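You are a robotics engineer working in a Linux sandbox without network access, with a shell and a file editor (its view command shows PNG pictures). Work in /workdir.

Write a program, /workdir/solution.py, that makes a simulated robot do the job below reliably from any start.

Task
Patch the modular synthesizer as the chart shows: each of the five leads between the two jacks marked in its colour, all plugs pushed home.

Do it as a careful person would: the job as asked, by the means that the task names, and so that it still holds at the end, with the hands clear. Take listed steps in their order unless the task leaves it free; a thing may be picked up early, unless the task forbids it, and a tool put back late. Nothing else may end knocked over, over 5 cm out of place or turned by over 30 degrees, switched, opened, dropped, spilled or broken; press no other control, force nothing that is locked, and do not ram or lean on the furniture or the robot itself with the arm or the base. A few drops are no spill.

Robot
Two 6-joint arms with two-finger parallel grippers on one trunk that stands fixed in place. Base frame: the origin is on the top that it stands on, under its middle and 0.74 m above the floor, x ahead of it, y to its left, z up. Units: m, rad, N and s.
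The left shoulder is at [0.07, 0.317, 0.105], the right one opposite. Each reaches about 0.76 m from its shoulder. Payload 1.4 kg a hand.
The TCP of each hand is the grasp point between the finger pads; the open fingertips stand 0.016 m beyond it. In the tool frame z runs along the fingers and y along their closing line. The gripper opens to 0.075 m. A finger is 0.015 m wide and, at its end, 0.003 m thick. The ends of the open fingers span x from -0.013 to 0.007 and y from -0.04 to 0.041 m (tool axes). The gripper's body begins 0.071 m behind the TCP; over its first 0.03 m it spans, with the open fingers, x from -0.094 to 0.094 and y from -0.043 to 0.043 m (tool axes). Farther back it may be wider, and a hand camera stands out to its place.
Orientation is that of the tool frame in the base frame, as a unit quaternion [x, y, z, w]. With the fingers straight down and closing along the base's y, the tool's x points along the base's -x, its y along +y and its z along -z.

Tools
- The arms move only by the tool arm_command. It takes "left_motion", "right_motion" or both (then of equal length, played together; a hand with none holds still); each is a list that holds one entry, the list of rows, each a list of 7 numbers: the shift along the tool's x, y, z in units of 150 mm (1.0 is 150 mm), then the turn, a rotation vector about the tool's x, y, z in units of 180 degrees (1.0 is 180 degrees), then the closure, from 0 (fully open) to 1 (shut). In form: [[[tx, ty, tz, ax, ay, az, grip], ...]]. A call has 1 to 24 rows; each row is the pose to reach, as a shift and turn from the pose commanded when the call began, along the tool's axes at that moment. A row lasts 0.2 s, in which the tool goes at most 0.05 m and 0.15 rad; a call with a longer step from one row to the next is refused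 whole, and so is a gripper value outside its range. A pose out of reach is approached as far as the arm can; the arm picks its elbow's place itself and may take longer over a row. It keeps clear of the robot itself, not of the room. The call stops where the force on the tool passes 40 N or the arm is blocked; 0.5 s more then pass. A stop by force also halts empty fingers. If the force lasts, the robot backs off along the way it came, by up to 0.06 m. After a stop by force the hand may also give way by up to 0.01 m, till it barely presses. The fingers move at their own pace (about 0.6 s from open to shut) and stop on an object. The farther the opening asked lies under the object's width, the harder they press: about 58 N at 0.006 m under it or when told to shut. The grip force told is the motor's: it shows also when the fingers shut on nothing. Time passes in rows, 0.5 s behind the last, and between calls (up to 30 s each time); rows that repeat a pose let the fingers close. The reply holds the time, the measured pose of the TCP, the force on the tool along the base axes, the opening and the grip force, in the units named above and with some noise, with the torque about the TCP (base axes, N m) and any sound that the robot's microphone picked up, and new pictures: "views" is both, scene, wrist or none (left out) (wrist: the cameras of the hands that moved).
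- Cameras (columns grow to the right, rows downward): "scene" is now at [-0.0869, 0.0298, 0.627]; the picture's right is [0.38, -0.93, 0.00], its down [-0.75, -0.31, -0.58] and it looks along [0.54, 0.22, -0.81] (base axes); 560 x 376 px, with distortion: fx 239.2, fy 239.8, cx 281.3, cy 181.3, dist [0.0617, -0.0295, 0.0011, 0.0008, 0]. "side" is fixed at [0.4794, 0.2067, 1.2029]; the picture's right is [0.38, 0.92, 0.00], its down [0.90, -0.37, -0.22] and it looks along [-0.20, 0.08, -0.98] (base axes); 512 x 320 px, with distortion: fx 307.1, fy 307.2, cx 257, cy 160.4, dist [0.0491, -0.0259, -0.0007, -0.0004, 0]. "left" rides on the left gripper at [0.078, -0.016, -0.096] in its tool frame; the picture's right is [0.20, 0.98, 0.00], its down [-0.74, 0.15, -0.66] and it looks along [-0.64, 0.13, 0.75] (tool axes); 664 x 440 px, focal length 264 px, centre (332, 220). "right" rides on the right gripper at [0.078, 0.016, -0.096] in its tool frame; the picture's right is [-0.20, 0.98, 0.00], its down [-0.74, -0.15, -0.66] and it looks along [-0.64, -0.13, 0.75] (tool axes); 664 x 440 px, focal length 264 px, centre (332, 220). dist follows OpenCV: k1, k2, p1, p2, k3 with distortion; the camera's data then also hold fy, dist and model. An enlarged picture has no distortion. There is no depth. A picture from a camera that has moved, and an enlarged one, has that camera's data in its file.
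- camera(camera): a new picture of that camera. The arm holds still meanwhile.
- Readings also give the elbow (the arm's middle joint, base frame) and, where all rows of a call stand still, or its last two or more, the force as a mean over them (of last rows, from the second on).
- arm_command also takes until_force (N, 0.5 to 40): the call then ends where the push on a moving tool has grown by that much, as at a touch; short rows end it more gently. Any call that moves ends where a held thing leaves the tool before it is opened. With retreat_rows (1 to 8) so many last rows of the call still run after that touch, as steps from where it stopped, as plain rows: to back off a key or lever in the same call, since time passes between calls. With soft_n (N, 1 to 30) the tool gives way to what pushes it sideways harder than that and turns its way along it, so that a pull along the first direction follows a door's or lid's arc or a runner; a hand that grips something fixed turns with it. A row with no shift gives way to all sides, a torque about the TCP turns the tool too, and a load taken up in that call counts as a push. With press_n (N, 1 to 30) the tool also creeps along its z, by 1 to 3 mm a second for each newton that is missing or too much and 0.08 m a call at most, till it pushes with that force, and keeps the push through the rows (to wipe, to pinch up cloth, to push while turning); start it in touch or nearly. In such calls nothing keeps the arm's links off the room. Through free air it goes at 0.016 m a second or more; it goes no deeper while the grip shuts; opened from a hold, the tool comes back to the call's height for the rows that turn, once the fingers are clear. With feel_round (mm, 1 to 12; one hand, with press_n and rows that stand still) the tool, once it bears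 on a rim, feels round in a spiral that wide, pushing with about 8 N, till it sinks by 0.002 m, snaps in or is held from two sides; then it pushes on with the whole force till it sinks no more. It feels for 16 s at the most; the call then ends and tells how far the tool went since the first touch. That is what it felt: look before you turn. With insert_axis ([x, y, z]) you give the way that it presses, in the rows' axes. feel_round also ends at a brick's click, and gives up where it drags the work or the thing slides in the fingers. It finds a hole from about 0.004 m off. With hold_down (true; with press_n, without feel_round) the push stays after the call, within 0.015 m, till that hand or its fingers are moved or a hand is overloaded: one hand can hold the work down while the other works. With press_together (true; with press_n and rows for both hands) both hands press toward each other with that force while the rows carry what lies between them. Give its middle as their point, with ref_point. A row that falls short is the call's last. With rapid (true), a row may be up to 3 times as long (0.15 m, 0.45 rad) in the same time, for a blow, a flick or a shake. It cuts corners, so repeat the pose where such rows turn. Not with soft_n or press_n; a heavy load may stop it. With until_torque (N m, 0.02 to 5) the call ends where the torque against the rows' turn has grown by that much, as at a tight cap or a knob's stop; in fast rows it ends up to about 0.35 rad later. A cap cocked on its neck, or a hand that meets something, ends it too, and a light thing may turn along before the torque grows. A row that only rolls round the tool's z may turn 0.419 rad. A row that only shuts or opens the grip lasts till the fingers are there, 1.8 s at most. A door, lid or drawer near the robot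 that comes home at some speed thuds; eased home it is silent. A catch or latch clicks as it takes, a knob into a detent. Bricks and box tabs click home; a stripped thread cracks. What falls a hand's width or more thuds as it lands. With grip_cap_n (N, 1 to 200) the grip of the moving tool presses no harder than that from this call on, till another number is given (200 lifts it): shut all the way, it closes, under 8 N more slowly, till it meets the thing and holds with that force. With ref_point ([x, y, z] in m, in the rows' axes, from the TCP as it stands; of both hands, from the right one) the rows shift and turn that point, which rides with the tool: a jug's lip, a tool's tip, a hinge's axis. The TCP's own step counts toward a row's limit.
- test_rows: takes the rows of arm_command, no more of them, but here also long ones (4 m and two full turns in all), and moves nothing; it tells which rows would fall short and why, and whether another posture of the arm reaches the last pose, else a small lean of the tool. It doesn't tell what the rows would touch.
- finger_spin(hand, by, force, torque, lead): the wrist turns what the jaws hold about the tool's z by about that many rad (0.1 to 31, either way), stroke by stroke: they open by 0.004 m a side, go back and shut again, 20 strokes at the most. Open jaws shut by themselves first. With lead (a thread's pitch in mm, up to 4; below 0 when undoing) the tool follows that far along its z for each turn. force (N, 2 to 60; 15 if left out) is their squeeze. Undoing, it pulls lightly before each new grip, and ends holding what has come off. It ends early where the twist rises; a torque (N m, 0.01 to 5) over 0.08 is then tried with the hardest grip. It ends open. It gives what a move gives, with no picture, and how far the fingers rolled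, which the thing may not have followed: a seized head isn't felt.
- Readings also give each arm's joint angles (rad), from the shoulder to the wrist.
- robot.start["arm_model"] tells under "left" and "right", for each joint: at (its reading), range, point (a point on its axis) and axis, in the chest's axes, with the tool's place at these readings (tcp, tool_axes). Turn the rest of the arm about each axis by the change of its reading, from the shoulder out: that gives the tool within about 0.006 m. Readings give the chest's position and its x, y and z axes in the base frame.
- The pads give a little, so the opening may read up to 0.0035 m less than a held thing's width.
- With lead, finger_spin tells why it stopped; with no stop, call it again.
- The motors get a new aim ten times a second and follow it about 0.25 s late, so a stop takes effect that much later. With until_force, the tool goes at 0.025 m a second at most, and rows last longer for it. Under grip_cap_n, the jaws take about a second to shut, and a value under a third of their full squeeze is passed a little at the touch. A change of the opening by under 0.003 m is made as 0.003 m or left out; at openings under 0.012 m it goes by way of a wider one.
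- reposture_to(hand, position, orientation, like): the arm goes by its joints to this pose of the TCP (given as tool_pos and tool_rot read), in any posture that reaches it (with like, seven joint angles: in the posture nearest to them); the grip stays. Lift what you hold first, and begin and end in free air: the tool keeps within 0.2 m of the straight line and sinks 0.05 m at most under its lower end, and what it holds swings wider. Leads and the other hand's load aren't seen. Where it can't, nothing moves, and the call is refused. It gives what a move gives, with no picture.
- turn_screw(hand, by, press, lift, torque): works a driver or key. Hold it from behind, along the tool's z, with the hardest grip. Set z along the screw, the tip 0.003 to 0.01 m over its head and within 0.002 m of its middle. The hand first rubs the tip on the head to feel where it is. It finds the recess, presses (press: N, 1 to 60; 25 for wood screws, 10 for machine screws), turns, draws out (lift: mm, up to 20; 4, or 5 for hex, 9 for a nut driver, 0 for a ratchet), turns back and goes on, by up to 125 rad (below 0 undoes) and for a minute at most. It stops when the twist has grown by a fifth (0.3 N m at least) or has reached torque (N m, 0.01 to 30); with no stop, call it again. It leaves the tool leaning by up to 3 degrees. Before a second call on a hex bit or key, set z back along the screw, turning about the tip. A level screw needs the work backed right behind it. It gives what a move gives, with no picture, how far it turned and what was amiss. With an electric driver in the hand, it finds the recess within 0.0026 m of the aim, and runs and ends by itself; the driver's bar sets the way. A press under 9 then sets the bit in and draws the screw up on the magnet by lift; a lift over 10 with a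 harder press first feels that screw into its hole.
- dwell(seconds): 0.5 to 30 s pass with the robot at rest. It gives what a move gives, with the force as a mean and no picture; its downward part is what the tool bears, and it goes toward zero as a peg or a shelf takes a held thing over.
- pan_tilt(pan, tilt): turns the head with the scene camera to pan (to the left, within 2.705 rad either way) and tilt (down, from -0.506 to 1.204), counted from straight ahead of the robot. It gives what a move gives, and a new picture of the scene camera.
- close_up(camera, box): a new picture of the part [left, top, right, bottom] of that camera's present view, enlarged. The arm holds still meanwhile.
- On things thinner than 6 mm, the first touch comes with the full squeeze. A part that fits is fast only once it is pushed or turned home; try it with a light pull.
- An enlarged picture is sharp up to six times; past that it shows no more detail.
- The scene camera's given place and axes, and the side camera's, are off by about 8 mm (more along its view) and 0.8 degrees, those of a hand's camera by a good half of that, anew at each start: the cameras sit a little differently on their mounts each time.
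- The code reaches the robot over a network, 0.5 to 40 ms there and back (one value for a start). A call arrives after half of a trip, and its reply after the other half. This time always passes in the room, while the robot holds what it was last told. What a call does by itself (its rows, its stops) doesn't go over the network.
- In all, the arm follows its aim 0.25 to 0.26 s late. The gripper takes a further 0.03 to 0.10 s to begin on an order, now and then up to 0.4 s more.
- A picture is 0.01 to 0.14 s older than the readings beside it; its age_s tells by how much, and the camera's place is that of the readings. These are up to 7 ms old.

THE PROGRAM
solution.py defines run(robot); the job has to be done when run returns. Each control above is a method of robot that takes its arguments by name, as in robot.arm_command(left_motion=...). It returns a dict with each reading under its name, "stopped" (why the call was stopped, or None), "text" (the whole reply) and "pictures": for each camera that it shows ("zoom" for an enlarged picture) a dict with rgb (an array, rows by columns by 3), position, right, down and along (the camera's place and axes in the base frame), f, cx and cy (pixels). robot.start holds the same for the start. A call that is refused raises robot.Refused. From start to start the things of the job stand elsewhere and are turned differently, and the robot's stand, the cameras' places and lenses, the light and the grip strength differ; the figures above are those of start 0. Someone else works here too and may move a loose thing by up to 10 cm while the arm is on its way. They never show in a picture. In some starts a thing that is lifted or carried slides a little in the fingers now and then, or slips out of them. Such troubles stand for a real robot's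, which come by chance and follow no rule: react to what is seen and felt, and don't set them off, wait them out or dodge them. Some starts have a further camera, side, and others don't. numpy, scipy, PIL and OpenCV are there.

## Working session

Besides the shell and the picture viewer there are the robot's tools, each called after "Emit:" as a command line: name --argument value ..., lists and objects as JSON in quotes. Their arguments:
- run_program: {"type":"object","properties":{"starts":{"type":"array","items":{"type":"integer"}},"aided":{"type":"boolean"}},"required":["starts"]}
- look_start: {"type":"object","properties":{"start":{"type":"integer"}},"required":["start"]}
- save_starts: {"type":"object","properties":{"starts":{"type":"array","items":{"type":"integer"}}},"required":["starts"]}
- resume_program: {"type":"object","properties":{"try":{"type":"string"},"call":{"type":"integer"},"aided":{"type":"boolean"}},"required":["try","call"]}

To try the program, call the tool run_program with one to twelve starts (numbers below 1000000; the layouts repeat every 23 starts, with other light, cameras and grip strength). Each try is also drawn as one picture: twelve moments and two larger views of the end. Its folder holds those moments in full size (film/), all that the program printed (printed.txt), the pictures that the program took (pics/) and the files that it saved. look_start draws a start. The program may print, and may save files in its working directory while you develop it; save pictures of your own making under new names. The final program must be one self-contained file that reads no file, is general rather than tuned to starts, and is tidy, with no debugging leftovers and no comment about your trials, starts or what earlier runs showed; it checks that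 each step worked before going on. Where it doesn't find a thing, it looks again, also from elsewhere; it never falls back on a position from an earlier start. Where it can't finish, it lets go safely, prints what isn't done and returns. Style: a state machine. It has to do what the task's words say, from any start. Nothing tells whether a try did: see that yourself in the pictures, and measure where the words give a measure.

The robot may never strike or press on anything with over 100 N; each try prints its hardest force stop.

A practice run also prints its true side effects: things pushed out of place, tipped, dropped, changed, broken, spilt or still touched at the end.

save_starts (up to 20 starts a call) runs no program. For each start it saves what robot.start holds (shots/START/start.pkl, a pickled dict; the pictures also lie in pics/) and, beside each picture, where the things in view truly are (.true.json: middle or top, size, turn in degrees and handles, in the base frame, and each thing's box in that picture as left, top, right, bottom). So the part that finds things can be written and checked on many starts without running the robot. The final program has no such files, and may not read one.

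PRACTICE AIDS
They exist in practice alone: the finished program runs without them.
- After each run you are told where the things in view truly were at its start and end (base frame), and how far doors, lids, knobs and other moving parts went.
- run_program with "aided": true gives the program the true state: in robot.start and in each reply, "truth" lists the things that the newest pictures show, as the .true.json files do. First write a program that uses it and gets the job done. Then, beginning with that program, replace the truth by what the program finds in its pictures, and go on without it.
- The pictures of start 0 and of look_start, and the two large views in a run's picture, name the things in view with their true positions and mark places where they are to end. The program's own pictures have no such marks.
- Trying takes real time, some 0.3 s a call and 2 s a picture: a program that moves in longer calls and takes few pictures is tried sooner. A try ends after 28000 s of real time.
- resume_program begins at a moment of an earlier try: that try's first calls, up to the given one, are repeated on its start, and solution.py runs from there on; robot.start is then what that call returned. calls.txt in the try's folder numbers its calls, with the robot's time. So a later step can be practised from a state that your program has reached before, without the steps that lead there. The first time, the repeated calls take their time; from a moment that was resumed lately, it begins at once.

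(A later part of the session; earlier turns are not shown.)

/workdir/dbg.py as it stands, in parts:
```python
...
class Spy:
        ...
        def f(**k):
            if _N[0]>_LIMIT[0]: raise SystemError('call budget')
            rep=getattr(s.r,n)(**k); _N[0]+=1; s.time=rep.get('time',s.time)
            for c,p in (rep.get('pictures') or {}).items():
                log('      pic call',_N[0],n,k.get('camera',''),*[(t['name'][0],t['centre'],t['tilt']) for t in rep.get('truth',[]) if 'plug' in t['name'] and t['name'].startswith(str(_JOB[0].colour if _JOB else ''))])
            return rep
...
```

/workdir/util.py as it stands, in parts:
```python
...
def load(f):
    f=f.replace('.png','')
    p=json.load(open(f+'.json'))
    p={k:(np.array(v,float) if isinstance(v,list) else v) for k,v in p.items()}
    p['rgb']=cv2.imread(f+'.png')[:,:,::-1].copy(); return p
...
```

```bash
cd /workdir && cat > t61.py <<'E'
import cv2,numpy as np,glob,sys,os
os.chdir('runs/%s/pics'%sys.argv[1]); skip=int(sys.argv[2])
num=lambda f:int(f.split('_')[0])
Z=sorted(glob.glob('*_zoom.png'),key=num); L={num(f):f for f in glob.glob('*_left.png')}
g=lambda f,s:cv2.resize((255*(cv2.imread(f)/255.)**0.7).astype(np.uint8),s)
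P=[(L[num(z)-1],z) for z in Z if num(z)-1 in L][skip:]
print(P)
ims=[np.vstack([g(a,(440,292)),g(b,(440,292))]) for a,b in P]
while len(ims)%4: ims.append(0*ims[0])
cv2.imwrite('/workdir/v/a.png',np.vstack([np.hstack(ims[k:k+4]) for k in range(0,len(ims),4)]))
E
python3 t61.py 045_start43 0; grep -vE "^    [lr] T" runs/045_start43/log.txt | cut -c1-230 | sed -n 20,140p
```

```text
[('871_left.png', '872_zoom.png'), ('876_left.png', '877_zoom.png'), ('1027_left.png', '1028_zoom.png'), ('1032_left.png', '1033_zoom.png')]
      route 5 gap 0.126 top 0.25
      pic call 771 camera left ('g', [0.199, 0.281, 0.074], 1) ('g', [0.32, 0.406, 0.007], 90)
      panel [0.1999 0.2123 0.0647] [-1.5  3.   5.7] 7
      route 5 gap 0.084 top 0.25
      pic call 775 camera left ('g', [0.199, 0.281, 0.074], 1) ('g', [0.32, 0.406, 0.007], 90)
      panel [0.2039 0.2085 0.0688] [-1.5  2.1  6. ] 7
      cords y(1, 2) n34 r0.087 y(2, 1) n34 r0.149 g(1, 1) n58 r0.118 p(2, 2) n34 r0.131 p(3, 2) n34 r0.179
      haul (array([0.138, 0.394, 0.074]), array([ 0.27,  0.19, -0.94]), array([14., 14.]), array([ 0.1 ,  0.17, -0.98]), -76, 14, array([0.193, 0.421, 0.147]), -76)
      cpu 14
== haul green call 775 t782
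      route 23 gap 0.059 top 0.25
      pic call 792 camera left ('g', [0.199, 0.281, 0.074], 1) ('g', [0.32, 0.406, 0.007], 90)
      panel [0.2151 0.2125 0.066 ] [-0.  -0.   4.2] 1
    l  t805.2 p [0.145 0.377 0.103] z [ 0.1   0.16 -0.98] f-76 err [-0.5  0.  -0.8] F [-0.4  1.5  0.8] o 0.0336 0.1
    l  t806.0 p [0.145 0.379 0.103] z [ 0.1   0.16 -0.98] f-76 err [-0.8  0.3 -0.3] F [ 0.3 -0.3  0.2] o 0.0336 0.2
    l  t807.1 p [0.146 0.382 0.089] z [ 0.11  0.17 -0.98] f-76 err [-1.4 -0.2  7.4] F [-2.  -0.2 11.8] o 0.0336 0.3
    l  t807.8 p [0.146 0.382 0.089] z [ 0.11  0.17 -0.98] f-76 err [-1.1  0.2  4.7] F [-1.9 -1.   8. ] o 0.0336 0.4
    l  t809.3 p [0.147 0.384 0.086] z [ 0.1   0.17 -0.98] f-76 err [-0.2  1.8  2.3] F [-0.9  0.   2. ] o 0.0027 52.9
    l  t810.6 p [0.146 0.382 0.083] z [ 0.1   0.16 -0.98] f-76 err [-1.3  0.  -1.6] F [-0.3 -0.4  0.4] o 0.0039 6.7
    l  t821.8 p [0.192 0.42  0.146] z [ 0. -0. -1.] f-76 err [-1.2 -0.5 -1.4] F [-0.9  0.3  0.8] o 0.024 0.1
      pic call 814 camera left ('g', [0.199, 0.281, 0.074], 0) ('g', [0.321, 0.406, 0.008], 83)
      pic call 815 close_up scene ('g', [0.199, 0.281, 0.074], 0) ('g', [0.321, 0.406, 0.008], 83)
== lift_clear green call 815 t822
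      pic call 819 camera left ('g', [0.199, 0.281, 0.074], 0) ('g', [0.319, 0.409, 0.007], 90)
      pic call 820 close_up scene ('g', [0.199, 0.281, 0.074], 0) ('g', [0.319, 0.409, 0.007], 90)
== choose_lead green call 820 t824
== search green call 820 t824
      lookout [0.21 0.45 0.  ] [0.21 0.46 0.14]
      route 7 gap 0.077 top 0.20
      pic call 825 close_up left ('g', [0.199, 0.281, 0.074], 0) ('g', [0.319, 0.409, 0.007], 90)
      loose ['green [0.3211 0.4008 0.0084] ax[ 0.95  0.29 -0.08] dir16 pitch94 s0.59']
      grip ('left', True, 0.051, [2.0, 9.0], 'green [0.3211 0.4008 0.0084] ax[ 0.95  0.29 -0.08] dir16 pitch94 s0.59', array([ 0.38, -0.44, -0.82]), -158)
== approach green call 825 t828
      route 14 gap 0.016 top 0.14
      pic call 837 close_up left ('g', [0.199, 0.281, 0.074], 0) ('g', [0.319, 0.409, 0.007], 90)
      loose ['green [0.3149 0.3984 0.0096] ax[ 0.96  0.27 -0.07] dir15 pitch94 s0.91']
      pic call 838 camera left ('g', [0.199, 0.281, 0.074], 0) ('g', [0.319, 0.409, 0.007], 90)
      panel [0.2236 0.2005 0.066 ] [0.  0.  4.2] 0
      grip ('left', True, 0.051, [2.0, 9.0], 'green [0.3149 0.3984 0.0096] ax[ 0.96  0.27 -0.07] dir15 pitch94 s0.91', array([ 0.37, -0.44, -0.82]), -159)
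== close_in green call 838 t840
    l  t841.5 p [0.296 0.418 0.037] z [ 0.38 -0.43 -0.82] f-159 err [0.6 2.4 0.6] F [1.6 3.3 0.9] o 0.024 0.1
      pic call 840 close_up left ('g', [0.199, 0.281, 0.074], 0) ('g', [0.319, 0.409, 0.007], 90)
      loose ['green [0.3154 0.3999 0.0085] ax[ 0.96  0.27 -0.06] dir15 pitch93 s0.93']
    l  t842.7 p [0.295 0.418 0.036] z [ 0.38 -0.44 -0.82] f-159 err [-0.8  0.5 -0.3] F [-1.2 -0.7 -0.3] o 0.024 0.0
    l  t843.4 p [0.296 0.418 0.036] z [ 0.38 -0.44 -0.81] f-159 err [-0.7  0.6 -0.6] F [-1.3 -0.4  1. ] o 0.024 0.0
== take green call 842 t843
    l  t844.7 p [0.302 0.414 0.025] z [ 0.38 -0.43 -0.82] f-158 err [-4.4  8.1  9.2] F [-3.3  7.   8.7] o 0.024 0.0
    l  t845.5 p [0.302 0.414 0.025] z [ 0.38 -0.44 -0.82] f-158 err [-2.   4.9  3.5] F [-0.1  2.9  3.9] o 0.024 0.0
    l  t846.8 p [0.305 0.41  0.03 ] z [ 0.39 -0.45 -0.8 ] f-158 err [1.6 0.8 8.4] F [-0.4  1.3  4.9] o 0.0 40.6
    l  t847.7 p [0.306 0.411 0.026] z [ 0.39 -0.44 -0.81] f-159 err [2.3 1.8 3.9] F [0.4 0.8 1.8] o 0.0249 0.1
    l  t848.8 p [0.279 0.436 0.069] z [ 0.37 -0.45 -0.81] f-159 err [-0.7 -1.  -2.1] F [-0.8 -1.5 -1.5] o 0.0249 0.1
== approach green call 847 t849
      route 1 gap 0.016 top 0.07
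      pic call 849 close_up left ('g', [0.199, 0.281, 0.074], 0) ('g', [0.32, 0.408, 0.007], 90)
      loose ['green [0.3152 0.3983 0.0103] ax[ 0.96  0.26 -0.08] dir15 pitch94 s0.88']
      pic call 850 camera left ('g', [0.199, 0.281, 0.074], 0) ('g', [0.32, 0.408, 0.007], 90)
      panel [0.2227 0.1994 0.066 ] [0.  0.  4.2] 0
      grip ('left', True, 0.051, [10.0, 10.0], 'green [0.3152 0.3983 0.0103] ax[ 0.96  0.26 -0.08] dir15 pitch94 s0.88', array([ 0.32, -0.44, -0.84]), -133)
== close_in green call 850 t850
    l  t852.4 p [0.3   0.411 0.038] z [ 0.33 -0.44 -0.84] f-132 err [-0.5  1.7  1.7] F [-2.6 -1.4  0.3] o 0.033 0.1
      pic call 852 close_up left ('g', [0.199, 0.281, 0.074], 0) ('g', [0.32, 0.408, 0.007], 90)
      loose ['green [0.3164 0.3994 0.0088] ax[ 0.96  0.27 -0.08] dir15 pitch94 s0.90']
    l  t853.3 p [0.3   0.412 0.036] z [ 0.32 -0.44 -0.84] f-132 err [-0.9  0.6 -0.1] F [-2.7 -0.5  0.4] o 0.033 0.0
    l  t854.0 p [0.302 0.412 0.036] z [ 0.32 -0.44 -0.84] f-133 err [-0.3  1.  -0.1] F [-1.   0.6  0.1] o 0.033 0.1
== take green call 854 t854
    l  t855.3 p [0.309 0.409 0.027] z [ 0.33 -0.42 -0.84] f-132 err [-1.4 10.  12.5] F [-2.8  7.4 10.5] o 0.033 0.2
    l  t856.0 p [0.309 0.409 0.028] z [ 0.33 -0.42 -0.84] f-132 err [0.7 6.6 6.3] F [-1.7  2.4  5. ] o 0.033 0.0
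    l  t857.4 p [0.312 0.412 0.029] z [ 0.34 -0.41 -0.85] f-132 err [3.7 9.  7.9] F [0.1 2.6 5.6] o 0.0 40.7
    l  t858.3 p [0.31  0.408 0.027] z [ 0.34 -0.41 -0.84] f-132 err [1.9 5.8 6. ] F [-3.   1.7  6. ] o 0.033 0.0
    l  t859.4 p [0.288 0.429 0.071] z [ 0.32 -0.44 -0.84] f-133 err [-0.  -0.9 -1.6] F [ 0.9  0.9 -2.1] o 0.033 0.0
== approach green call 859 t859
      route 1 gap 0.013 top 0.07
      pic call 861 close_up left ('g', [0.199, 0.281, 0.074], 0) ('g', [0.321, 0.405, 0.007], 90)
      loose ['green [0.3175 0.3962 0.0098] ax[ 0.97  0.25 -0.07] dir14 pitch94 s0.94']
      pic call 862 camera left ('g', [0.199, 0.281, 0.074], 0) ('g', [0.321, 0.405, 0.007], 90)
      panel [0.2353 0.2465 0.066 ] [0.  0.  4.2] 0
      panel [0.1914 0.2433 0.066 ] [0.  0.  4.2] 0
      grip False
== search green call 862 t860
      lookout [0.32 0.4  0.01] [0.32 0.41 0.15]
      route 9 gap 0.025 top 0.15
      pic call 870 close_up left ('g', [0.199, 0.281, 0.074], 0) ('g', [0.321, 0.405, 0.007], 90)
      loose ['green [0.3124 0.3925 0.0049] ax[0.97 0.25 0.  ] dir14 pitch89 s0.99']
      grip ('left', True, 0.051, [2.0, 9.0], 'green [0.3124 0.3925 0.0049] ax[0.97 0.25 0.  ] dir14 pitch89 s0.99', array([ 0.61, -0.37, -0.7 ]), -166)
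== approach green call 870 t868
      route 16 gap 0.008 top 0.15
      pic call 884 close_up left ('g', [0.199, 0.281, 0.074], 0) ('g', [0.321, 0.405, 0.007], 90)
      loose ['green [0.3205 0.3964 0.008 ] ax[ 0.97  0.22 -0.04] dir12 pitch92 s0.71']
      pic call 885 camera left ('g', [0.199, 0.281, 0.074], 0) ('g', [0.321, 0.405, 0.007], 90)
      panel [0.2334 0.2313 0.066 ] [0.  0.  4.2] 0
      panel [0.1895 0.2281 0.066 ] [0.  0.  4.2] 0
      grip ('left', True, 0.051, [2.0, 9.0], 'green [0.3205 0.3964 0.008 ] ax[ 0.97  0.22 -0.04] dir12 pitch92 s0.71', array([ 0.52, -0.56, -0.65]), -171)
== close_in green call 885 t883
    l  t885.2 p [0.293 0.421 0.031] z [ 0.52 -0.56 -0.65] f-170 err [-1.9 -0.2 -0.9] F [-2.4 -3.3  0.2] o 0.0249 0.0
      pic call 887 close_up left ('g', [0.199, 0.281, 0.074], 0) ('g', [0.321, 0.405, 0.007], 90)
      loose ['green [0.3159 0.397  0.0111] ax[ 0.97  0.22 -0.07] dir12 pitch93 s0.82']
    l  t886.5 p [0.293 0.421 0.031] z [ 0.52 -0.56 -0.65] f-170 err [ 0.1  1.5 -1.2] F [-0.1  1.7 -0.1] o 0.0249 0.0
    l  t887.2 p [0.292 0.42  0.032] z [ 0.51 -0.56 -0.65] f-171 err [-0.3  1.7 -1.8] F [0.1 1.6 0.1] o 0.0249 0.0
== take green call 889 t887
    l  t888.5 p [0.302 0.414 0.025] z [ 0.52 -0.55 -0.66] f-169 err [-4.3 10.2  8. ] F [-3.9  8.4  9.5] o 0.0249 0.1
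    l  t889.3 p [0.302 0.412 0.025] z [ 0.52 -0.55 -0.66] f-171 err [0.3 4.5 3.2] F [-0.7 -0.8  2.8] o 0.0249 0.0
    l  t890.6 p [0.301 0.41  0.028] z [ 0.52 -0.56 -0.65] f-170 err [-0.8  2.3  6.7] F [-2.   0.7  3.9] o 0.0 40.6
    l  t891.5 p [0.303 0.412 0.026] z [ 0.52 -0.56 -0.65] f-171 err [1.3 3.5 4.4] F [-0.7 -0.3  1.6] o 0.0249 0.0
    l  t892.6 p [0.271 0.444 0.061] z [ 0.52 -0.56 -0.65] f-171 err [ 0.4 -0.2  0.7] F [-0.2 -3.  -0.9] o 0.0249 0.1
== approach green call 894 t893
== fetch green call 894 t893
      route 13 gap 0.044 top 0.25
      pic call 897 camera left ('g', [0.199, 0.281, 0.074], 0) ('g', [0.322, 0.405, 0.007], 90)
      panel [0.2207 0.2112 0.0708] [-1.4 -0.5  5.4] 7
      route 5 gap 0.118 top 0.25
      pic call 899 camera left ('g', [0.199, 0.281, 0.074], 0) ('g', [0.322, 0.405, 0.007], 90)
      panel [0.2183 0.2084 0.0748] [-1.9  0.3  5.5] 8
      route 5 gap 0.146 top 0.25
      pic call 901 camera left ('g', [0.199, 0.281, 0.074], 0) ('g', [0.322, 0.405, 0.007], 90)
      panel [0.2129 0.2073 0.0709] [-2.4  0.6  5.2] 9
      route 5 gap 0.131 top 0.25
      pic call 903 camera left ('g', [0.199, 0.281, 0.074], 0) ('g', [0.322, 0.405, 0.007], 90)
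      panel [0.2109 0.2067 0.0706] [-2.   1.1  5.4] 9
      route 20 gap 0.072 top 0.25
      pic call 919 camera left ('g', [0.199, 0.281, 0.074], 0) ('g', [0.322, 0.405, 0.007], 90)
      panel [0.1936 0.2239 0.0606] [0.4 3.2 5.6] 8
```

View /workdir/v/a.png

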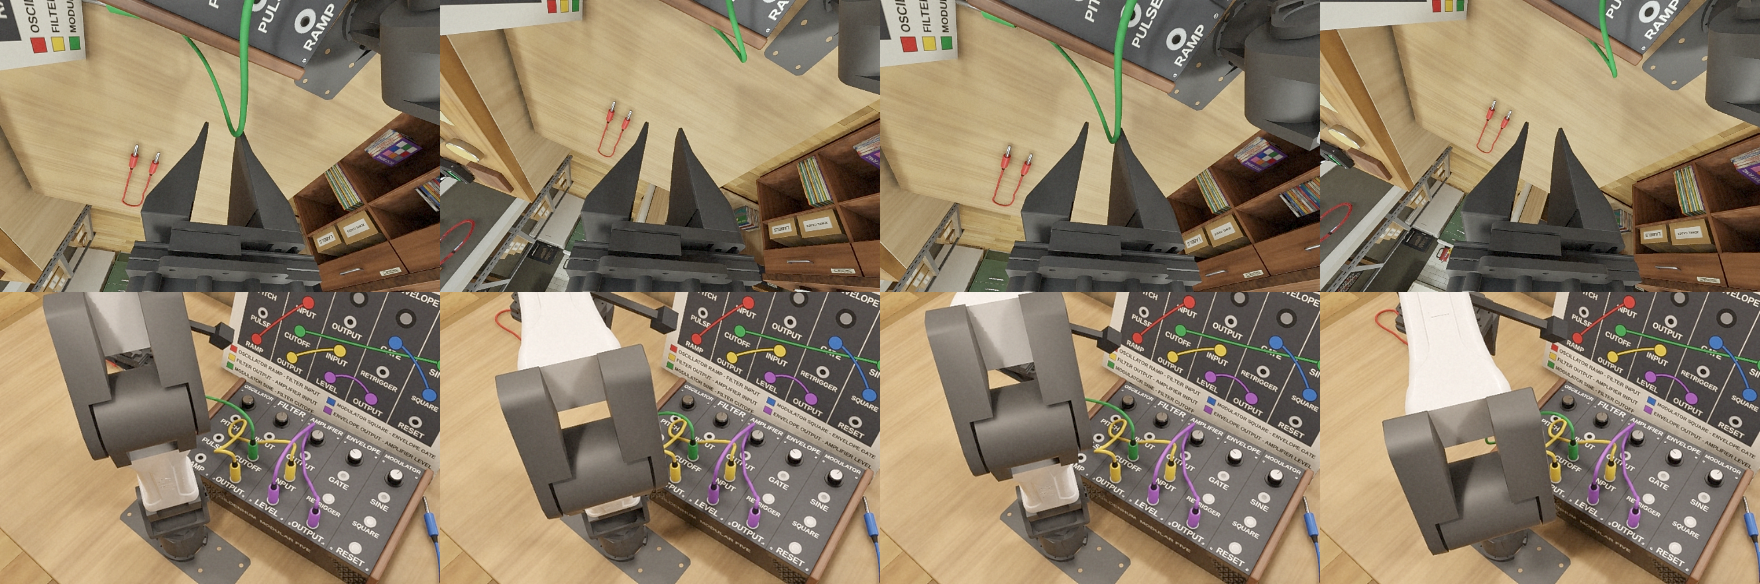

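```bash
cd /workdir && grep -vE "^    [lr] T" runs/045_start43/log.txt | cut -c1-230 | sed -n 146,240p; python3 - <<'E'
import pickle,numpy as np
np.set_printoptions(precision=3,suppress=True,linewidth=200)
for n in (775,935):
    c=pickle.load(open('/workdir/runs/045_start43/cords_%d.pkl'%n,'rb'))
    print(n); print(c[(1,1)][::3].T)
E
```

```text
      panel [0.1977 0.2156 0.0632] [-1.   2.8  5.8] 7
      route 5 gap 0.091 top 0.25
      pic call 935 camera left ('g', [0.199, 0.281, 0.074], 0) ('g', [0.322, 0.405, 0.007], 90)
      panel [0.2002 0.2106 0.0675] [-1.2  2.7  5.9] 7
      cords y(1, 2) n34 r0.085 y(2, 1) n34 r0.149 g(1, 1) n59 r0.122 p(2, 2) n34 r0.131 p(3, 2) n34 r0.178
      haul (array([0.142, 0.396, 0.085]), array([-0.12,  0.31, -0.94]), array([14., 14.]), array([-0.12,  0.39, -0.91]), -73, 15, array([0.192, 0.409, 0.145]), -73)
      cpu 15
== haul green call 935 t930
      route 18 gap 0.060 top 0.28
      pic call 945 camera left ('g', [0.199, 0.281, 0.074], 0) ('g', [0.322, 0.405, 0.007], 90)
      panel [0.2079 0.2152 0.0641] [-1.3 -0.6  4.5] 2
    l  t948.8 p [0.145 0.377 0.105] z [-0.11  0.37 -0.92] f-73 err [ 0.3 -0.2  0.7] F [ 1.7 -1.9  1.1] o 0.033 0.1
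    l  t949.5 p [0.145 0.378 0.104] z [-0.12  0.37 -0.92] f-72 err [-0.6  0.3  0.2] F [ 0.2 -0.4  1.3] o 0.033 0.0
    l  t950.6 p [0.143 0.386 0.083] z [-0.12  0.37 -0.92] f-72 err [-0.5  0.6  0.3] F [1.2 0.4 1.3] o 0.033 0.1
    l  t951.9 p [0.143 0.387 0.083] z [-0.12  0.37 -0.92] f-72 err [-0.   1.5  0.1] F [ 0.7 -0.3  1. ] o 0.0027 52.9
    l  t953.2 p [0.144 0.386 0.082] z [-0.11  0.37 -0.92] f-72 err [ 0.6  0.7 -0.5] F [ 0.4 -0.1  0.6] o 0.0039 6.3
    l  t965.1 p [0.19  0.408 0.143] z [-0. -0. -1.] f-73 err [-1.6 -0.1 -1.1] F [-1.  -0.5 -0.7] o 0.024 0.1
      pic call 967 camera left ('g', [0.199, 0.281, 0.074], 0) ('g', [0.322, 0.409, 0.008], 84)
      pic call 968 close_up scene ('g', [0.199, 0.281, 0.074], 0) ('g', [0.322, 0.409, 0.008], 84)
== lift_clear green call 968 t965
      pic call 972 camera left ('g', [0.199, 0.281, 0.074], 0) ('g', [0.322, 0.41, 0.007], 90)
      pic call 973 close_up scene ('g', [0.199, 0.281, 0.074], 0) ('g', [0.322, 0.41, 0.007], 90)
== choose_lead green call 973 t968
== search green call 973 t968
      lookout [0.21 0.45 0.  ] [0.21 0.46 0.14]
      route 8 gap 0.077 top 0.20
      pic call 979 close_up left ('g', [0.199, 0.281, 0.074], 0) ('g', [0.322, 0.41, 0.007], 90)
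      loose ['green [0.3233 0.4022 0.008 ] ax[ 0.97  0.25 -0.08] dir14 pitch95 s0.61']
      grip ('left', True, 0.051, [2.0, 9.0], 'green [0.3233 0.4022 0.008 ] ax[ 0.97  0.25 -0.08] dir14 pitch95 s0.61', array([ 0.42, -0.4 , -0.82]), -153)
== approach green call 979 t972
      route 13 gap 0.015 top 0.14
      pic call 990 close_up left ('g', [0.199, 0.281, 0.074], 0) ('g', [0.322, 0.41, 0.007], 90)
      loose ['green [0.3192 0.4003 0.0086] ax[ 0.97  0.24 -0.06] dir13 pitch93 s0.97']
      pic call 991 camera left ('g', [0.199, 0.281, 0.074], 0) ('g', [0.322, 0.41, 0.007], 90)
      panel [0.2262 0.2057 0.066 ] [0.  0.  4.2] 0
      grip ('left', True, 0.051, [2.0, 9.0], 'green [0.3192 0.4003 0.0086] ax[ 0.97  0.24 -0.06] dir13 pitch93 s0.97', array([ 0.42, -0.4 , -0.82]), -153)
== close_in green call 991 t983
    l  t985.0 p [0.298 0.417 0.038] z [ 0.42 -0.4  -0.82] f-153 err [0.2 0.6 1.3] F [1.2 0.6 1. ] o 0.0249 0.1
      pic call 993 close_up left ('g', [0.199, 0.281, 0.074], 0) ('g', [0.322, 0.41, 0.007], 90)
      loose ['green [0.3178 0.4019 0.0082] ax[ 0.97  0.24 -0.06] dir13 pitch93 s0.90']
    l  t986.3 p [0.297 0.418 0.037] z [ 0.42 -0.4  -0.82] f-153 err [ 1.2 -0.2  0.7] F [-0.2 -0.1  0.7] o 0.0249 0.1
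    l  t987.0 p [0.296 0.418 0.036] z [ 0.42 -0.4  -0.82] f-153 err [1.5 0.2 0.9] F [ 0.7 -0.2  0.5] o 0.0249 0.1
== take green call 995 t987
    l  t988.3 p [0.302 0.414 0.025] z [ 0.42 -0.39 -0.82] f-152 err [-4.1  5.5 10.3] F [-3.9  3.2  8.4] o 0.0249 0.1
    l  t989.1 p [0.302 0.414 0.025] z [ 0.42 -0.39 -0.82] f-152 err [-1.4  3.   4.9] F [-1.   0.5  4.1] o 0.0249 0.0
    l  t990.4 p [0.305 0.411 0.03 ] z [ 0.44 -0.41 -0.8 ] f-152 err [ 2.3 -0.2  9.7] F [-2.   0.4  6. ] o 0.0 41.3
    l  t991.3 p [0.306 0.412 0.026] z [ 0.43 -0.4  -0.81] f-152 err [2.9 1.5 5.4] F [ 0.4 -0.3  1.3] o 0.0249 0.0
    l  t992.4 p [0.278 0.434 0.069] z [ 0.42 -0.4  -0.81] f-153 err [-0.2 -1.2 -2.2] F [-0.2 -1.2 -1.8] o 0.0249 0.1
== approach green call 1000 t992
      route 1 gap 0.015 top 0.07
      pic call 1002 close_up left ('g', [0.199, 0.281, 0.074], 0) ('g', [0.322, 0.409, 0.007], 90)
      loose ['green [0.3181 0.3999 0.009 ] ax[ 0.97  0.25 -0.07] dir14 pitch93 s0.94']
      pic call 1003 camera left ('g', [0.199, 0.281, 0.074], 0) ('g', [0.322, 0.409, 0.007], 90)
      panel [0.2215 0.2024 0.066 ] [0.  0.  4.2] 0
      grip ('left', True, 0.051, [2.0, 9.0], 'green [0.3181 0.3999 0.009 ] ax[ 0.97  0.25 -0.07] dir14 pitch93 s0.94', array([ 0.42, -0.4 , -0.82]), -152)
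== close_in green call 1003 t993
    l  t995.3 p [0.297 0.418 0.037] z [ 0.43 -0.39 -0.81] f-152 err [0.5 2.2 1. ] F [-0.8  0.5  1.4] o 0.0249 0.1
      pic call 1005 close_up left ('g', [0.199, 0.281, 0.074], 0) ('g', [0.322, 0.409, 0.007], 90)
      loose ['green [0.3184 0.4007 0.0081] ax[ 0.97  0.25 -0.06] dir14 pitch93 s0.91']
    l  t996.6 p [0.296 0.418 0.037] z [ 0.42 -0.39 -0.82] f-152 err [-0.2  1.5  0.9] F [ 0.  -0.8  0.9] o 0.0249 0.1
    l  t997.4 p [0.297 0.418 0.036] z [ 0.43 -0.39 -0.81] f-152 err [0.1 2.3 1. ] F [0.3 0.  1.1] o 0.0249 0.0
== take green call 1007 t997
    l  t998.7 p [0.303 0.412 0.024] z [ 0.42 -0.39 -0.82] f-151 err [-4.7  7.3 10.3] F [-4.3  6.  10.8] o 0.0249 0.0
    l  t999.4 p [0.303 0.412 0.025] z [ 0.42 -0.39 -0.82] f-151 err [-1.6  4.2  4.2] F [-0.5  1.2  3.9] o 0.0249 0.0
    l  t1000.7 p [0.307 0.41  0.03 ] z [ 0.45 -0.4  -0.8 ] f-151 err [2.9 1.4 9.4] F [-1.9  0.5  5.5] o 0.0 41.0
    l  t1001.7 p [0.307 0.41  0.026] z [ 0.43 -0.4  -0.81] f-152 err [2.2 1.9 4.8] F [0.2 0.7 0.7] o 0.0249 0.1
    l  t1002.8 p [0.278 0.433 0.069] z [ 0.43 -0.4  -0.81] f-152 err [-0.2 -0.7 -2.6] F [ 1.2 -1.1 -0.8] o 0.0249 0.0
== approach green call 1012 t1003
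      route 1 gap 0.014 top 0.07
      pic call 1014 close_up left ('g', [0.199, 0.281, 0.074], 0) ('g', [0.323, 0.408, 0.007], 90)
      loose ['green [0.3191 0.3998 0.009 ] ax[ 0.96  0.26 -0.07] dir15 pitch93 s0.93']
      pic call 1015 camera left ('g', [0.199, 0.281, 0.074], 0) ('g', [0.323, 0.408, 0.007], 90)
      panel [0.2224 0.2034 0.066 ] [0.  0.  4.2] 0
      grip ('left', True, 0.051, [2.0, 9.0], 'green [0.3191 0.3998 0.009 ] ax[ 0.96  0.26 -0.07] dir15 pitch93 s0.93', array([ 0.44, -0.46, -0.77]), -178)
== close_in green call 1015 t1004
    l  t1006.6 p [0.298 0.421 0.035] z [ 0.44 -0.45 -0.78] f-178 err [-0.9  2.2 -0. ] F [ 0.2  1.1 -0.2] o 0.0249 0.2
      pic call 1017 close_up left ('g', [0.199, 0.281, 0.074], 0) ('g', [0.323, 0.408, 0.007], 90)
      loose ['green [0.3186 0.4    0.008 ] ax[ 0.97  0.23 -0.05] dir13 pitch92 s0.93']
    l  t1008.0 p [0.298 0.421 0.035] z [ 0.44 -0.45 -0.78] f-178 err [ 0.2  1.3 -0. ] F [0.1 0.1 0.2] o 0.0249 0.0
    l  t1008.7 p [0.297 0.419 0.035] z [ 0.44 -0.46 -0.78] f-178 err [-0.4  0.6 -0.5] F [-2.2 -3.9 -1. ] o 0.0249 0.1
== take green call 1019 t1009
    l  t1010.0 p [0.304 0.409 0.023] z [ 0.44 -0.46 -0.78] f-177 err [-4.1  2.8  8.1] F [-2.6  4.9  6.9] o 0.0249 0.0
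    l  t1010.8 p [0.304 0.41  0.023] z [ 0.44 -0.46 -0.77] f-178 err [-2.4  0.9  4.6] F [-1.1 -0.8  3.5] o 0.0249 0.0
    l  t1012.1 p [0.306 0.41  0.024] z [ 0.44 -0.46 -0.77] f-177 err [-0.6  0.9  4.9] F [-1.2  1.   4.4] o 0.012 53.3
775
[[0.201 0.203 0.208 0.208 0.203 0.195 0.183 0.169 0.154 0.14  0.137 0.144 0.157 0.171 0.186 0.203 0.22  0.238 0.256 0.272]
 [0.285 0.286 0.299 0.317 0.333 0.347 0.359 0.369 0.378 0.386 0.393 0.395 0.393 0.393 0.392 0.391 0.394 0.395 0.398 0.404]
 [0.111 0.129 0.136 0.133 0.127 0.119 0.113 0.109 0.104 0.096 0.08  0.063 0.051 0.04  0.031 0.026 0.021 0.018 0.018 0.022]]
935
[[0.201 0.202 0.207 0.206 0.201 0.195 0.183 0.169 0.156 0.145 0.141 0.146 0.159 0.174 0.189 0.206 0.223 0.24  0.257 0.274]
 [0.283 0.286 0.3   0.317 0.334 0.347 0.359 0.37  0.381 0.39  0.397 0.398 0.397 0.397 0.396 0.394 0.394 0.395 0.396 0.4  ]
 [0.111 0.129 0.137 0.135 0.13  0.12  0.114 0.111 0.104 0.094 0.079 0.062 0.049 0.04  0.031 0.024 0.018 0.013 0.01  0.014]]
```

```bash
cd /workdir && cat src/f_room.py; cat t60.py
```

```text
# ------------------------------------------------------------------ keeping clear of things

# The hand as spheres in the tool frame: a finger (x, z, radius) and the body (x, y, z, radius).
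FINGER = np.array([(0.004, 0.013, 0.003), (-0.010, 0.013, 0.003), (0.003, -0.003, 0.005), (-0.016, -0.003, 0.005),
                   (0.001, -0.028, 0.009), (-0.030, -0.028, 0.009), (0.000, -0.056, 0.013), (-0.048, -0.054, 0.013),
                   (-0.082, -0.072, 0.012)])
BODY = np.array([(x, y, -0.094, 0.023) for x in (-0.012, -0.070) for y in (-0.022, 0.022)]
                + [(-0.044, 0, -0.125, 0.042), (-0.044, 0, -0.166, 0.038)])
TABLE = (np.array([-0.08, -0.38]), np.array([0.53, 0.95]))
BENCH = (np.array([0.508, -0.2, -1.0]), np.array([2.0, 2.0, 0.135]))
KNOB_ROW, CORD_ZONE, CORD_LENGTH, BRUSH = 0.078, 0.13, 0.36, 0.005


def hand_spheres(arm, pose, opening):
    """Centres and radii of the spheres that cover a hand; the eight at the fingertips come first."""
    fingers = [(x, side * (opening / 2 + r), z, r) for x, z, r in FINGER for side in (-1, 1)]
    camera = [(*arm.mount.p, 0.017), (*(arm.mount.p + BODY[-2, :3]) / 2, 0.012)]
    spheres = np.r_[fingers, BODY, camera]
    return pose.out(spheres[:, :3]), spheres[:, 3]


class Cord:
    """The cord from a hand at `pose` to the lead's other end, which is `fixed` if that plug is seated.

    `winding` is the angle by which it is wound round the fingers.
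    """

    def __init__(self, kin, pose, end, fixed, winding):
        self.kin, self.pose, self.end, self.fixed, self.winding = kin, pose, end, fixed, winding

    def moved(self, pose):
        turn = self.kin.facing(pose) - self.kin.facing(self.pose)
        orbit = wrap(bearing(self.end - pose.p) - bearing(self.end - self.pose.p))
        return Cord(self.kin, pose, self.end, self.fixed, self.winding + turn - orbit)

    def strain(self, held):
        """By how much the cord is drawn out beyond a safe length."""
        plug = held.moved(self.pose)
        way = self.end - plug.point(PLUG_LENGTH)
        bends = np.arccos(np.clip([-plug.axis @ unit(way), -unit(way)[2]], -1, 1))
        wound = max(abs(self.winding) - 1.0 - 2.1 * abs(held.axis[0]), 0)
        needed = np.linalg.norm(way) + 0.018 * np.sum(bends - np.sin(bends)) + 0.03 * wound
        return self.fixed * max(needed - 0.8 * CORD_LENGTH, 0)


class Room:
    """Where the synthesizer, the chart and the seated plugs are, and how far the arms keep from them."""

    def __init__(self, arms):
        self.arms = arms
        self.panel = self.chart = None
        self.seated = {}

    def as_seen(self, panel):
        """The room, with the synthesizer and the chart moved to where a hand sees the panel."""
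        room = copy(self)
        room.panel, room.chart = panel, panel * self.panel.inverse() * self.chart
        return room

    def shift(self, delta):
        self.panel, self.chart = self.panel.shifted(delta), self.chart.shifted(delta)

    def jack_point(self, jack, height=0.0):
        return self.panel.out(jack_place(jack) + UP * height)

    def free_jacks(self):
        return [jack for jack in JACKS if jack not in self.seated]

    def level_at(self, point):
        """The height of what lies under a point."""
        x, y, _ = self.panel.into(point)
        return PANEL_Z if CASE_X[0] < x < CASE_X[1] and abs(y) < CASE_Y and point[2] > PANEL_Z - 0.008 else 0.0

    def chart_distance(self, points):
        return box_distance(self.chart.into(points), [-0.3, -0.216, -0.2], [0.17, 0.216, 0.006])

    def case_distance(self, points):
        return box_distance(self.panel.into(points), [CASE_X[0], -CASE_Y, -1.0], [CASE_X[1], CASE_Y, 0.002])

    def intrusion(self, plug):
        """How far, and which way, a plug that lies beside the case seems to be inside it."""
        if self.level_at(plug.middle):
            return np.zeros(3)
        ends = np.array([plug.point(SHAFT_LENGTH), plug.point(0.062)])
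        normal = unit([(self.case_distance(plug.middle + step) - self.case_distance(plug.middle - step)) * (step[2] == 0)
                       for step in 0.001 * np.eye(3)])
        return -normal * max(BARREL_RADIUS - self.case_distance(ends).min(), 0)

    def cord_distance(self, points):
        """The distance to the space over the panel that the cords of seated plugs may fill."""
        if not self.seated:
            return np.ones(len(points))
        places = np.array([jack_place(jack) for jack in self.seated])
        low, high = places.min(axis=0) - 0.06, places.max(axis=0) + [0.06, 0.06, CORD_ZONE]
        return box_distance(self.panel.into(points), low, high)

    def overhang(self, arm, pose):
        """How nearly the hand's camera is straight over seated plugs, where their cords rise."""
        offsets = [(self.jack_point(jack) - pose.out(arm.mount.p))[:2] for jack in self.seated]
        return sum(max(1 - np.linalg.norm(offset) / 0.07, 0) for offset in offsets)

    def may_hook(self, arm, pose):
        """Whether the hand's body or camera is so near that the loop of a patched cord could lie over it."""
        points, radii = hand_spheres(arm, pose, 0.0)
        spans = Counter()
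        for jack, colour in self.seated.items():
            spans[colour] += np.linalg.norm(points - self.jack_point(jack, 0.045), axis=1)[-8:] - radii[-8:]
        return any(span.min() < CORD_LENGTH + 0.04 for colour, span in spans.items()
                   if list(self.seated.values()).count(colour) == 2)

    def distance(self, points, ignore=None):
        """The distance to the nearest thing that stands on the table or beside it."""
        distances = [box_distance(points, *BENCH), rod_distance(points, 0 * UP, UP) - 0.04]
        if self.panel is not None:
            local = self.panel.into(points)
            knobs = box_distance(local, [KNOB_ROW - 0.011, -0.135, 0], [KNOB_ROW + 0.011, 0.135, 0.015])
            distances += [knobs, self.chart_distance(points)]
            distances += [rod_distance(local, jack_place(jack), jack_place(jack) + 0.04 * UP) - BARREL_RADIUS
                          for jack in self.seated if jack != ignore]
        return np.min(distances, axis=0)

    def in_sight(self, eye, places, height):
        """Which places lie on the table (height 0) or the panel, with neither chart nor case in front of them."""
        def crosses(frame, low, high):
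            a, b = frame.into(eye), frame.into(places)
            share = a[2] / np.where(b[..., 2] == a[2], 1e-9, a[2] - b[..., 2])
            at = (a + share[..., None] * (b - a))[..., :2]
            return (share > 0) & (share < 1.15) & np.all((at > low) & (at < high), axis=-1)

        on_case = crosses(self.panel, [CASE_X[0], -CASE_Y], [CASE_X[1], CASE_Y])
        if height:
            return on_case
        on_table = np.all((places[..., :2] > TABLE[0]) & (places[..., :2] < TABLE[1]), axis=-1)
        return on_table & ~on_case & ~crosses(self.chart, [-0.13, -0.2], [0.16, 0.2])

    def loose_plugs(self, view, colour, centre, half, known=None):
        """The plugs of a colour that lie about within `half` of `centre`, or near a `known` one; the clearest first."""
        def apart(plug, point):
            return np.linalg.norm(np.cross(point - plug.middle, unit(plug.middle - view.pose.p)))

        plugs = [plug for height in (0.0, PANEL_Z) for plug in
                 lying_plugs(view, colour, centre, half, height, lambda p: self.in_sight(view.pose.p, p, height))]
        if known is not None:
            plugs.append(tracked_plug(view, known, self.level_at(known.middle)))
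        standing = [self.jack_point(jack, 0.0175) for jack in self.seated if self.seated[jack] == colour]
        loose = []
        for plug in sorted(plugs, key=lambda p: -p.score):
            if plug.score > 0.45 and self.case_distance(plug.middle) > -0.02 \
                    and all(apart(plug, point) > 0.022 + 0.015 * plug.axis[2] ** 2 for point in standing) \
                    and all(apart(plug, other.middle) > 0.012 for other in loose):
                loose.append(plug)
        return loose

    def clutter(self, view, colour):
        """Places on the table where a picture shows leads of other colours."""
        places = grid(*(np.arange(low, high, 0.004) for low, high in zip(*TABLE)))
        pixels = view.project(places)
        others = sum(member for other, member in colour_maps(view).items() if other != colour)
        return places[(view.sample(others, pixels) > 0.5) & view.inside(pixels) & self.in_sight(view.pose.p, places, 0)]

    def clearance(self, arm, pose, opening, held=None, touching=False, ignore=None, reach=0.0):
        """The least gap between the arm at this pose and anything else; negative if its slack is less than `reach`.

        `held` is a plug in the tool frame. With `touching`, the fingertips may rest on the table or the panel,
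        and brush a side of the case.
        """
        if arm.kin.slack(pose) < reach:
            return -1.0
        _, elbow, fore, wrist = arm.kin.links(arm.kin.joints(pose))
        motor = wrist + 0.072 * unit(np.cross(wrist - fore, np.cross(UP, wrist - arm.kin.base)))
        points, radii = hand_spheres(arm, pose, opening)
        points, radii = np.r_[points, np.linspace(fore, elbow, 5), [motor]], np.r_[radii, np.full(6, 0.037)]
        if held is not None:
            points = np.r_[points, pose.out([held.tip, held.middle, held.point(PLUG_LENGTH)])]
            radii = np.r_[radii, 0.003, BARREL_RADIUS, 0.003]
        ground = points[:, 2].copy() if self.panel is None else np.minimum(points[:, 2], self.case_distance(points))
        if touching:
            ground[:8] = 1.0 if self.level_at(pose.p) else self.case_distance(points[:8]) + BRUSH
        gaps = [ground, self.distance(points, ignore)]
        for other in self.arms:
            if other is not arm:
                joints = [*other.kin.links(other.kin.joints(other.pose)), other.pose.p]
                gaps += [rod_distance(points, a, b) - 0.08 for a, b in zip(joints, joints[1:])]
        return float((np.min(gaps, axis=0) - radii).min())

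    def route(self, arm, goal, held=None, cord=None):
        """Poses that lead from the arm's aim to the goal with the most room, and the least gap on the way."""
        kin, start = arm.kin, arm.kin.eased(arm.aim, 0.0) or arm.pose

        def raised(pose, height, reach):
            offset = (pose.p - kin.base) * [1, 1, 0]
            p = kin.base + unit(offset) * np.clip(np.linalg.norm(offset), 0.2 * (reach < 1), reach)
            return kin.eased(Pose(p + UP * max(height, pose.p[2]), pose.R), 0.07)

        options = [[]]
        for height in (0.11, 0.16, 0.21, 0.27):
            first, last = raised(start, height, 1.0), raised(goal, height, 1.0)
            options += [[first], [first, last], [first, raised(start, height, 0.27), raised(goal, height, 0.27), last]]
        best = (np.inf, None, -1.0)
        for vias in options:
            if all(via is not None for via in vias):
                path = kin.sweep([start, *vias, goal])
                cost, least, trailing = 0.0, np.inf, cord
                for before, pose in zip([start] + path, path):
                    points, radii = hand_spheres(arm, pose, arm.jaws)
                    swept = np.linalg.norm(points - hand_spheres(arm, before, arm.jaws)[0], axis=1)
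                    gap = max(self.clearance(arm, pose, arm.jaws, held), -0.05)
                    among_cords = np.clip(1 - (self.cord_distance(points) - radii) / 0.02, 0, 2)
                    trailing = trailing and trailing.moved(pose)
                    taut = trailing.strain(held) if trailing else 0.0
                    tight = 600 * max(0.025 - gap, 0) + 8000 * max(0.008 - gap, 0)
                    cost += swept.max() * (1 + tight + 400 * taut) + 6 * (swept * among_cords).max()
                    least = min(least, gap)
                    if cost > best[0]:
                        break
                else:
                    best = (cost, path, least)
        return best[1:]
from dev import *
from t56 import plot,BGR
T=pickle.load(open('v/traces.pkl','rb')); ims=[]
for cords,(src,c,n) in zip(T,(('038_start41',1315,'finish'),('038_start43',725,'search'))):
    job=snap(src,c,n); job.hauls=Counter(); job.missed_points=[]; job.trace_cords=lambda d:(print('dir',d),cords)[1]; room=job.room
    for rep in range(3):
        t=time.time(); s=job.tidy() if n=='finish' else job.fetch(); g=job.grip
        print(s.__name__,'%.1fs'%(time.time()-t),g.point,g.plug.axis,g.gaps,g.pose.R[:,2],np.degrees(bearing(g.pose.R[:,0])),g.afloat(room))
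        if rep==0:
            for p in job.haul_way: print('   ',p.out(PINCH).round(3),p.R[:,2].round(2),int(np.degrees(job.left.kin.facing(p))))
        ex=[];cl={}
        for j,path in cords.items():
            col=room.seated[j]; ex+=[(a,b,BGR[col]) for a,b in zip(path,path[1:])]
        P=[g.point]+[p.out(PINCH) for p in job.haul_way]
        ex+=[(a,b,(255,255,255)) for a,b in zip(P,P[1:])]
        ex+=[(p.out(PINCH),p.out(PINCH+[0.01,0,0]),(255,255,0)) for p in job.haul_way]
        ims.append(plot(cl,room,'',ex)); job.missed_points.append(g.point)
cv2.imwrite('v/a.png',mont(ims,3,0.6))
```

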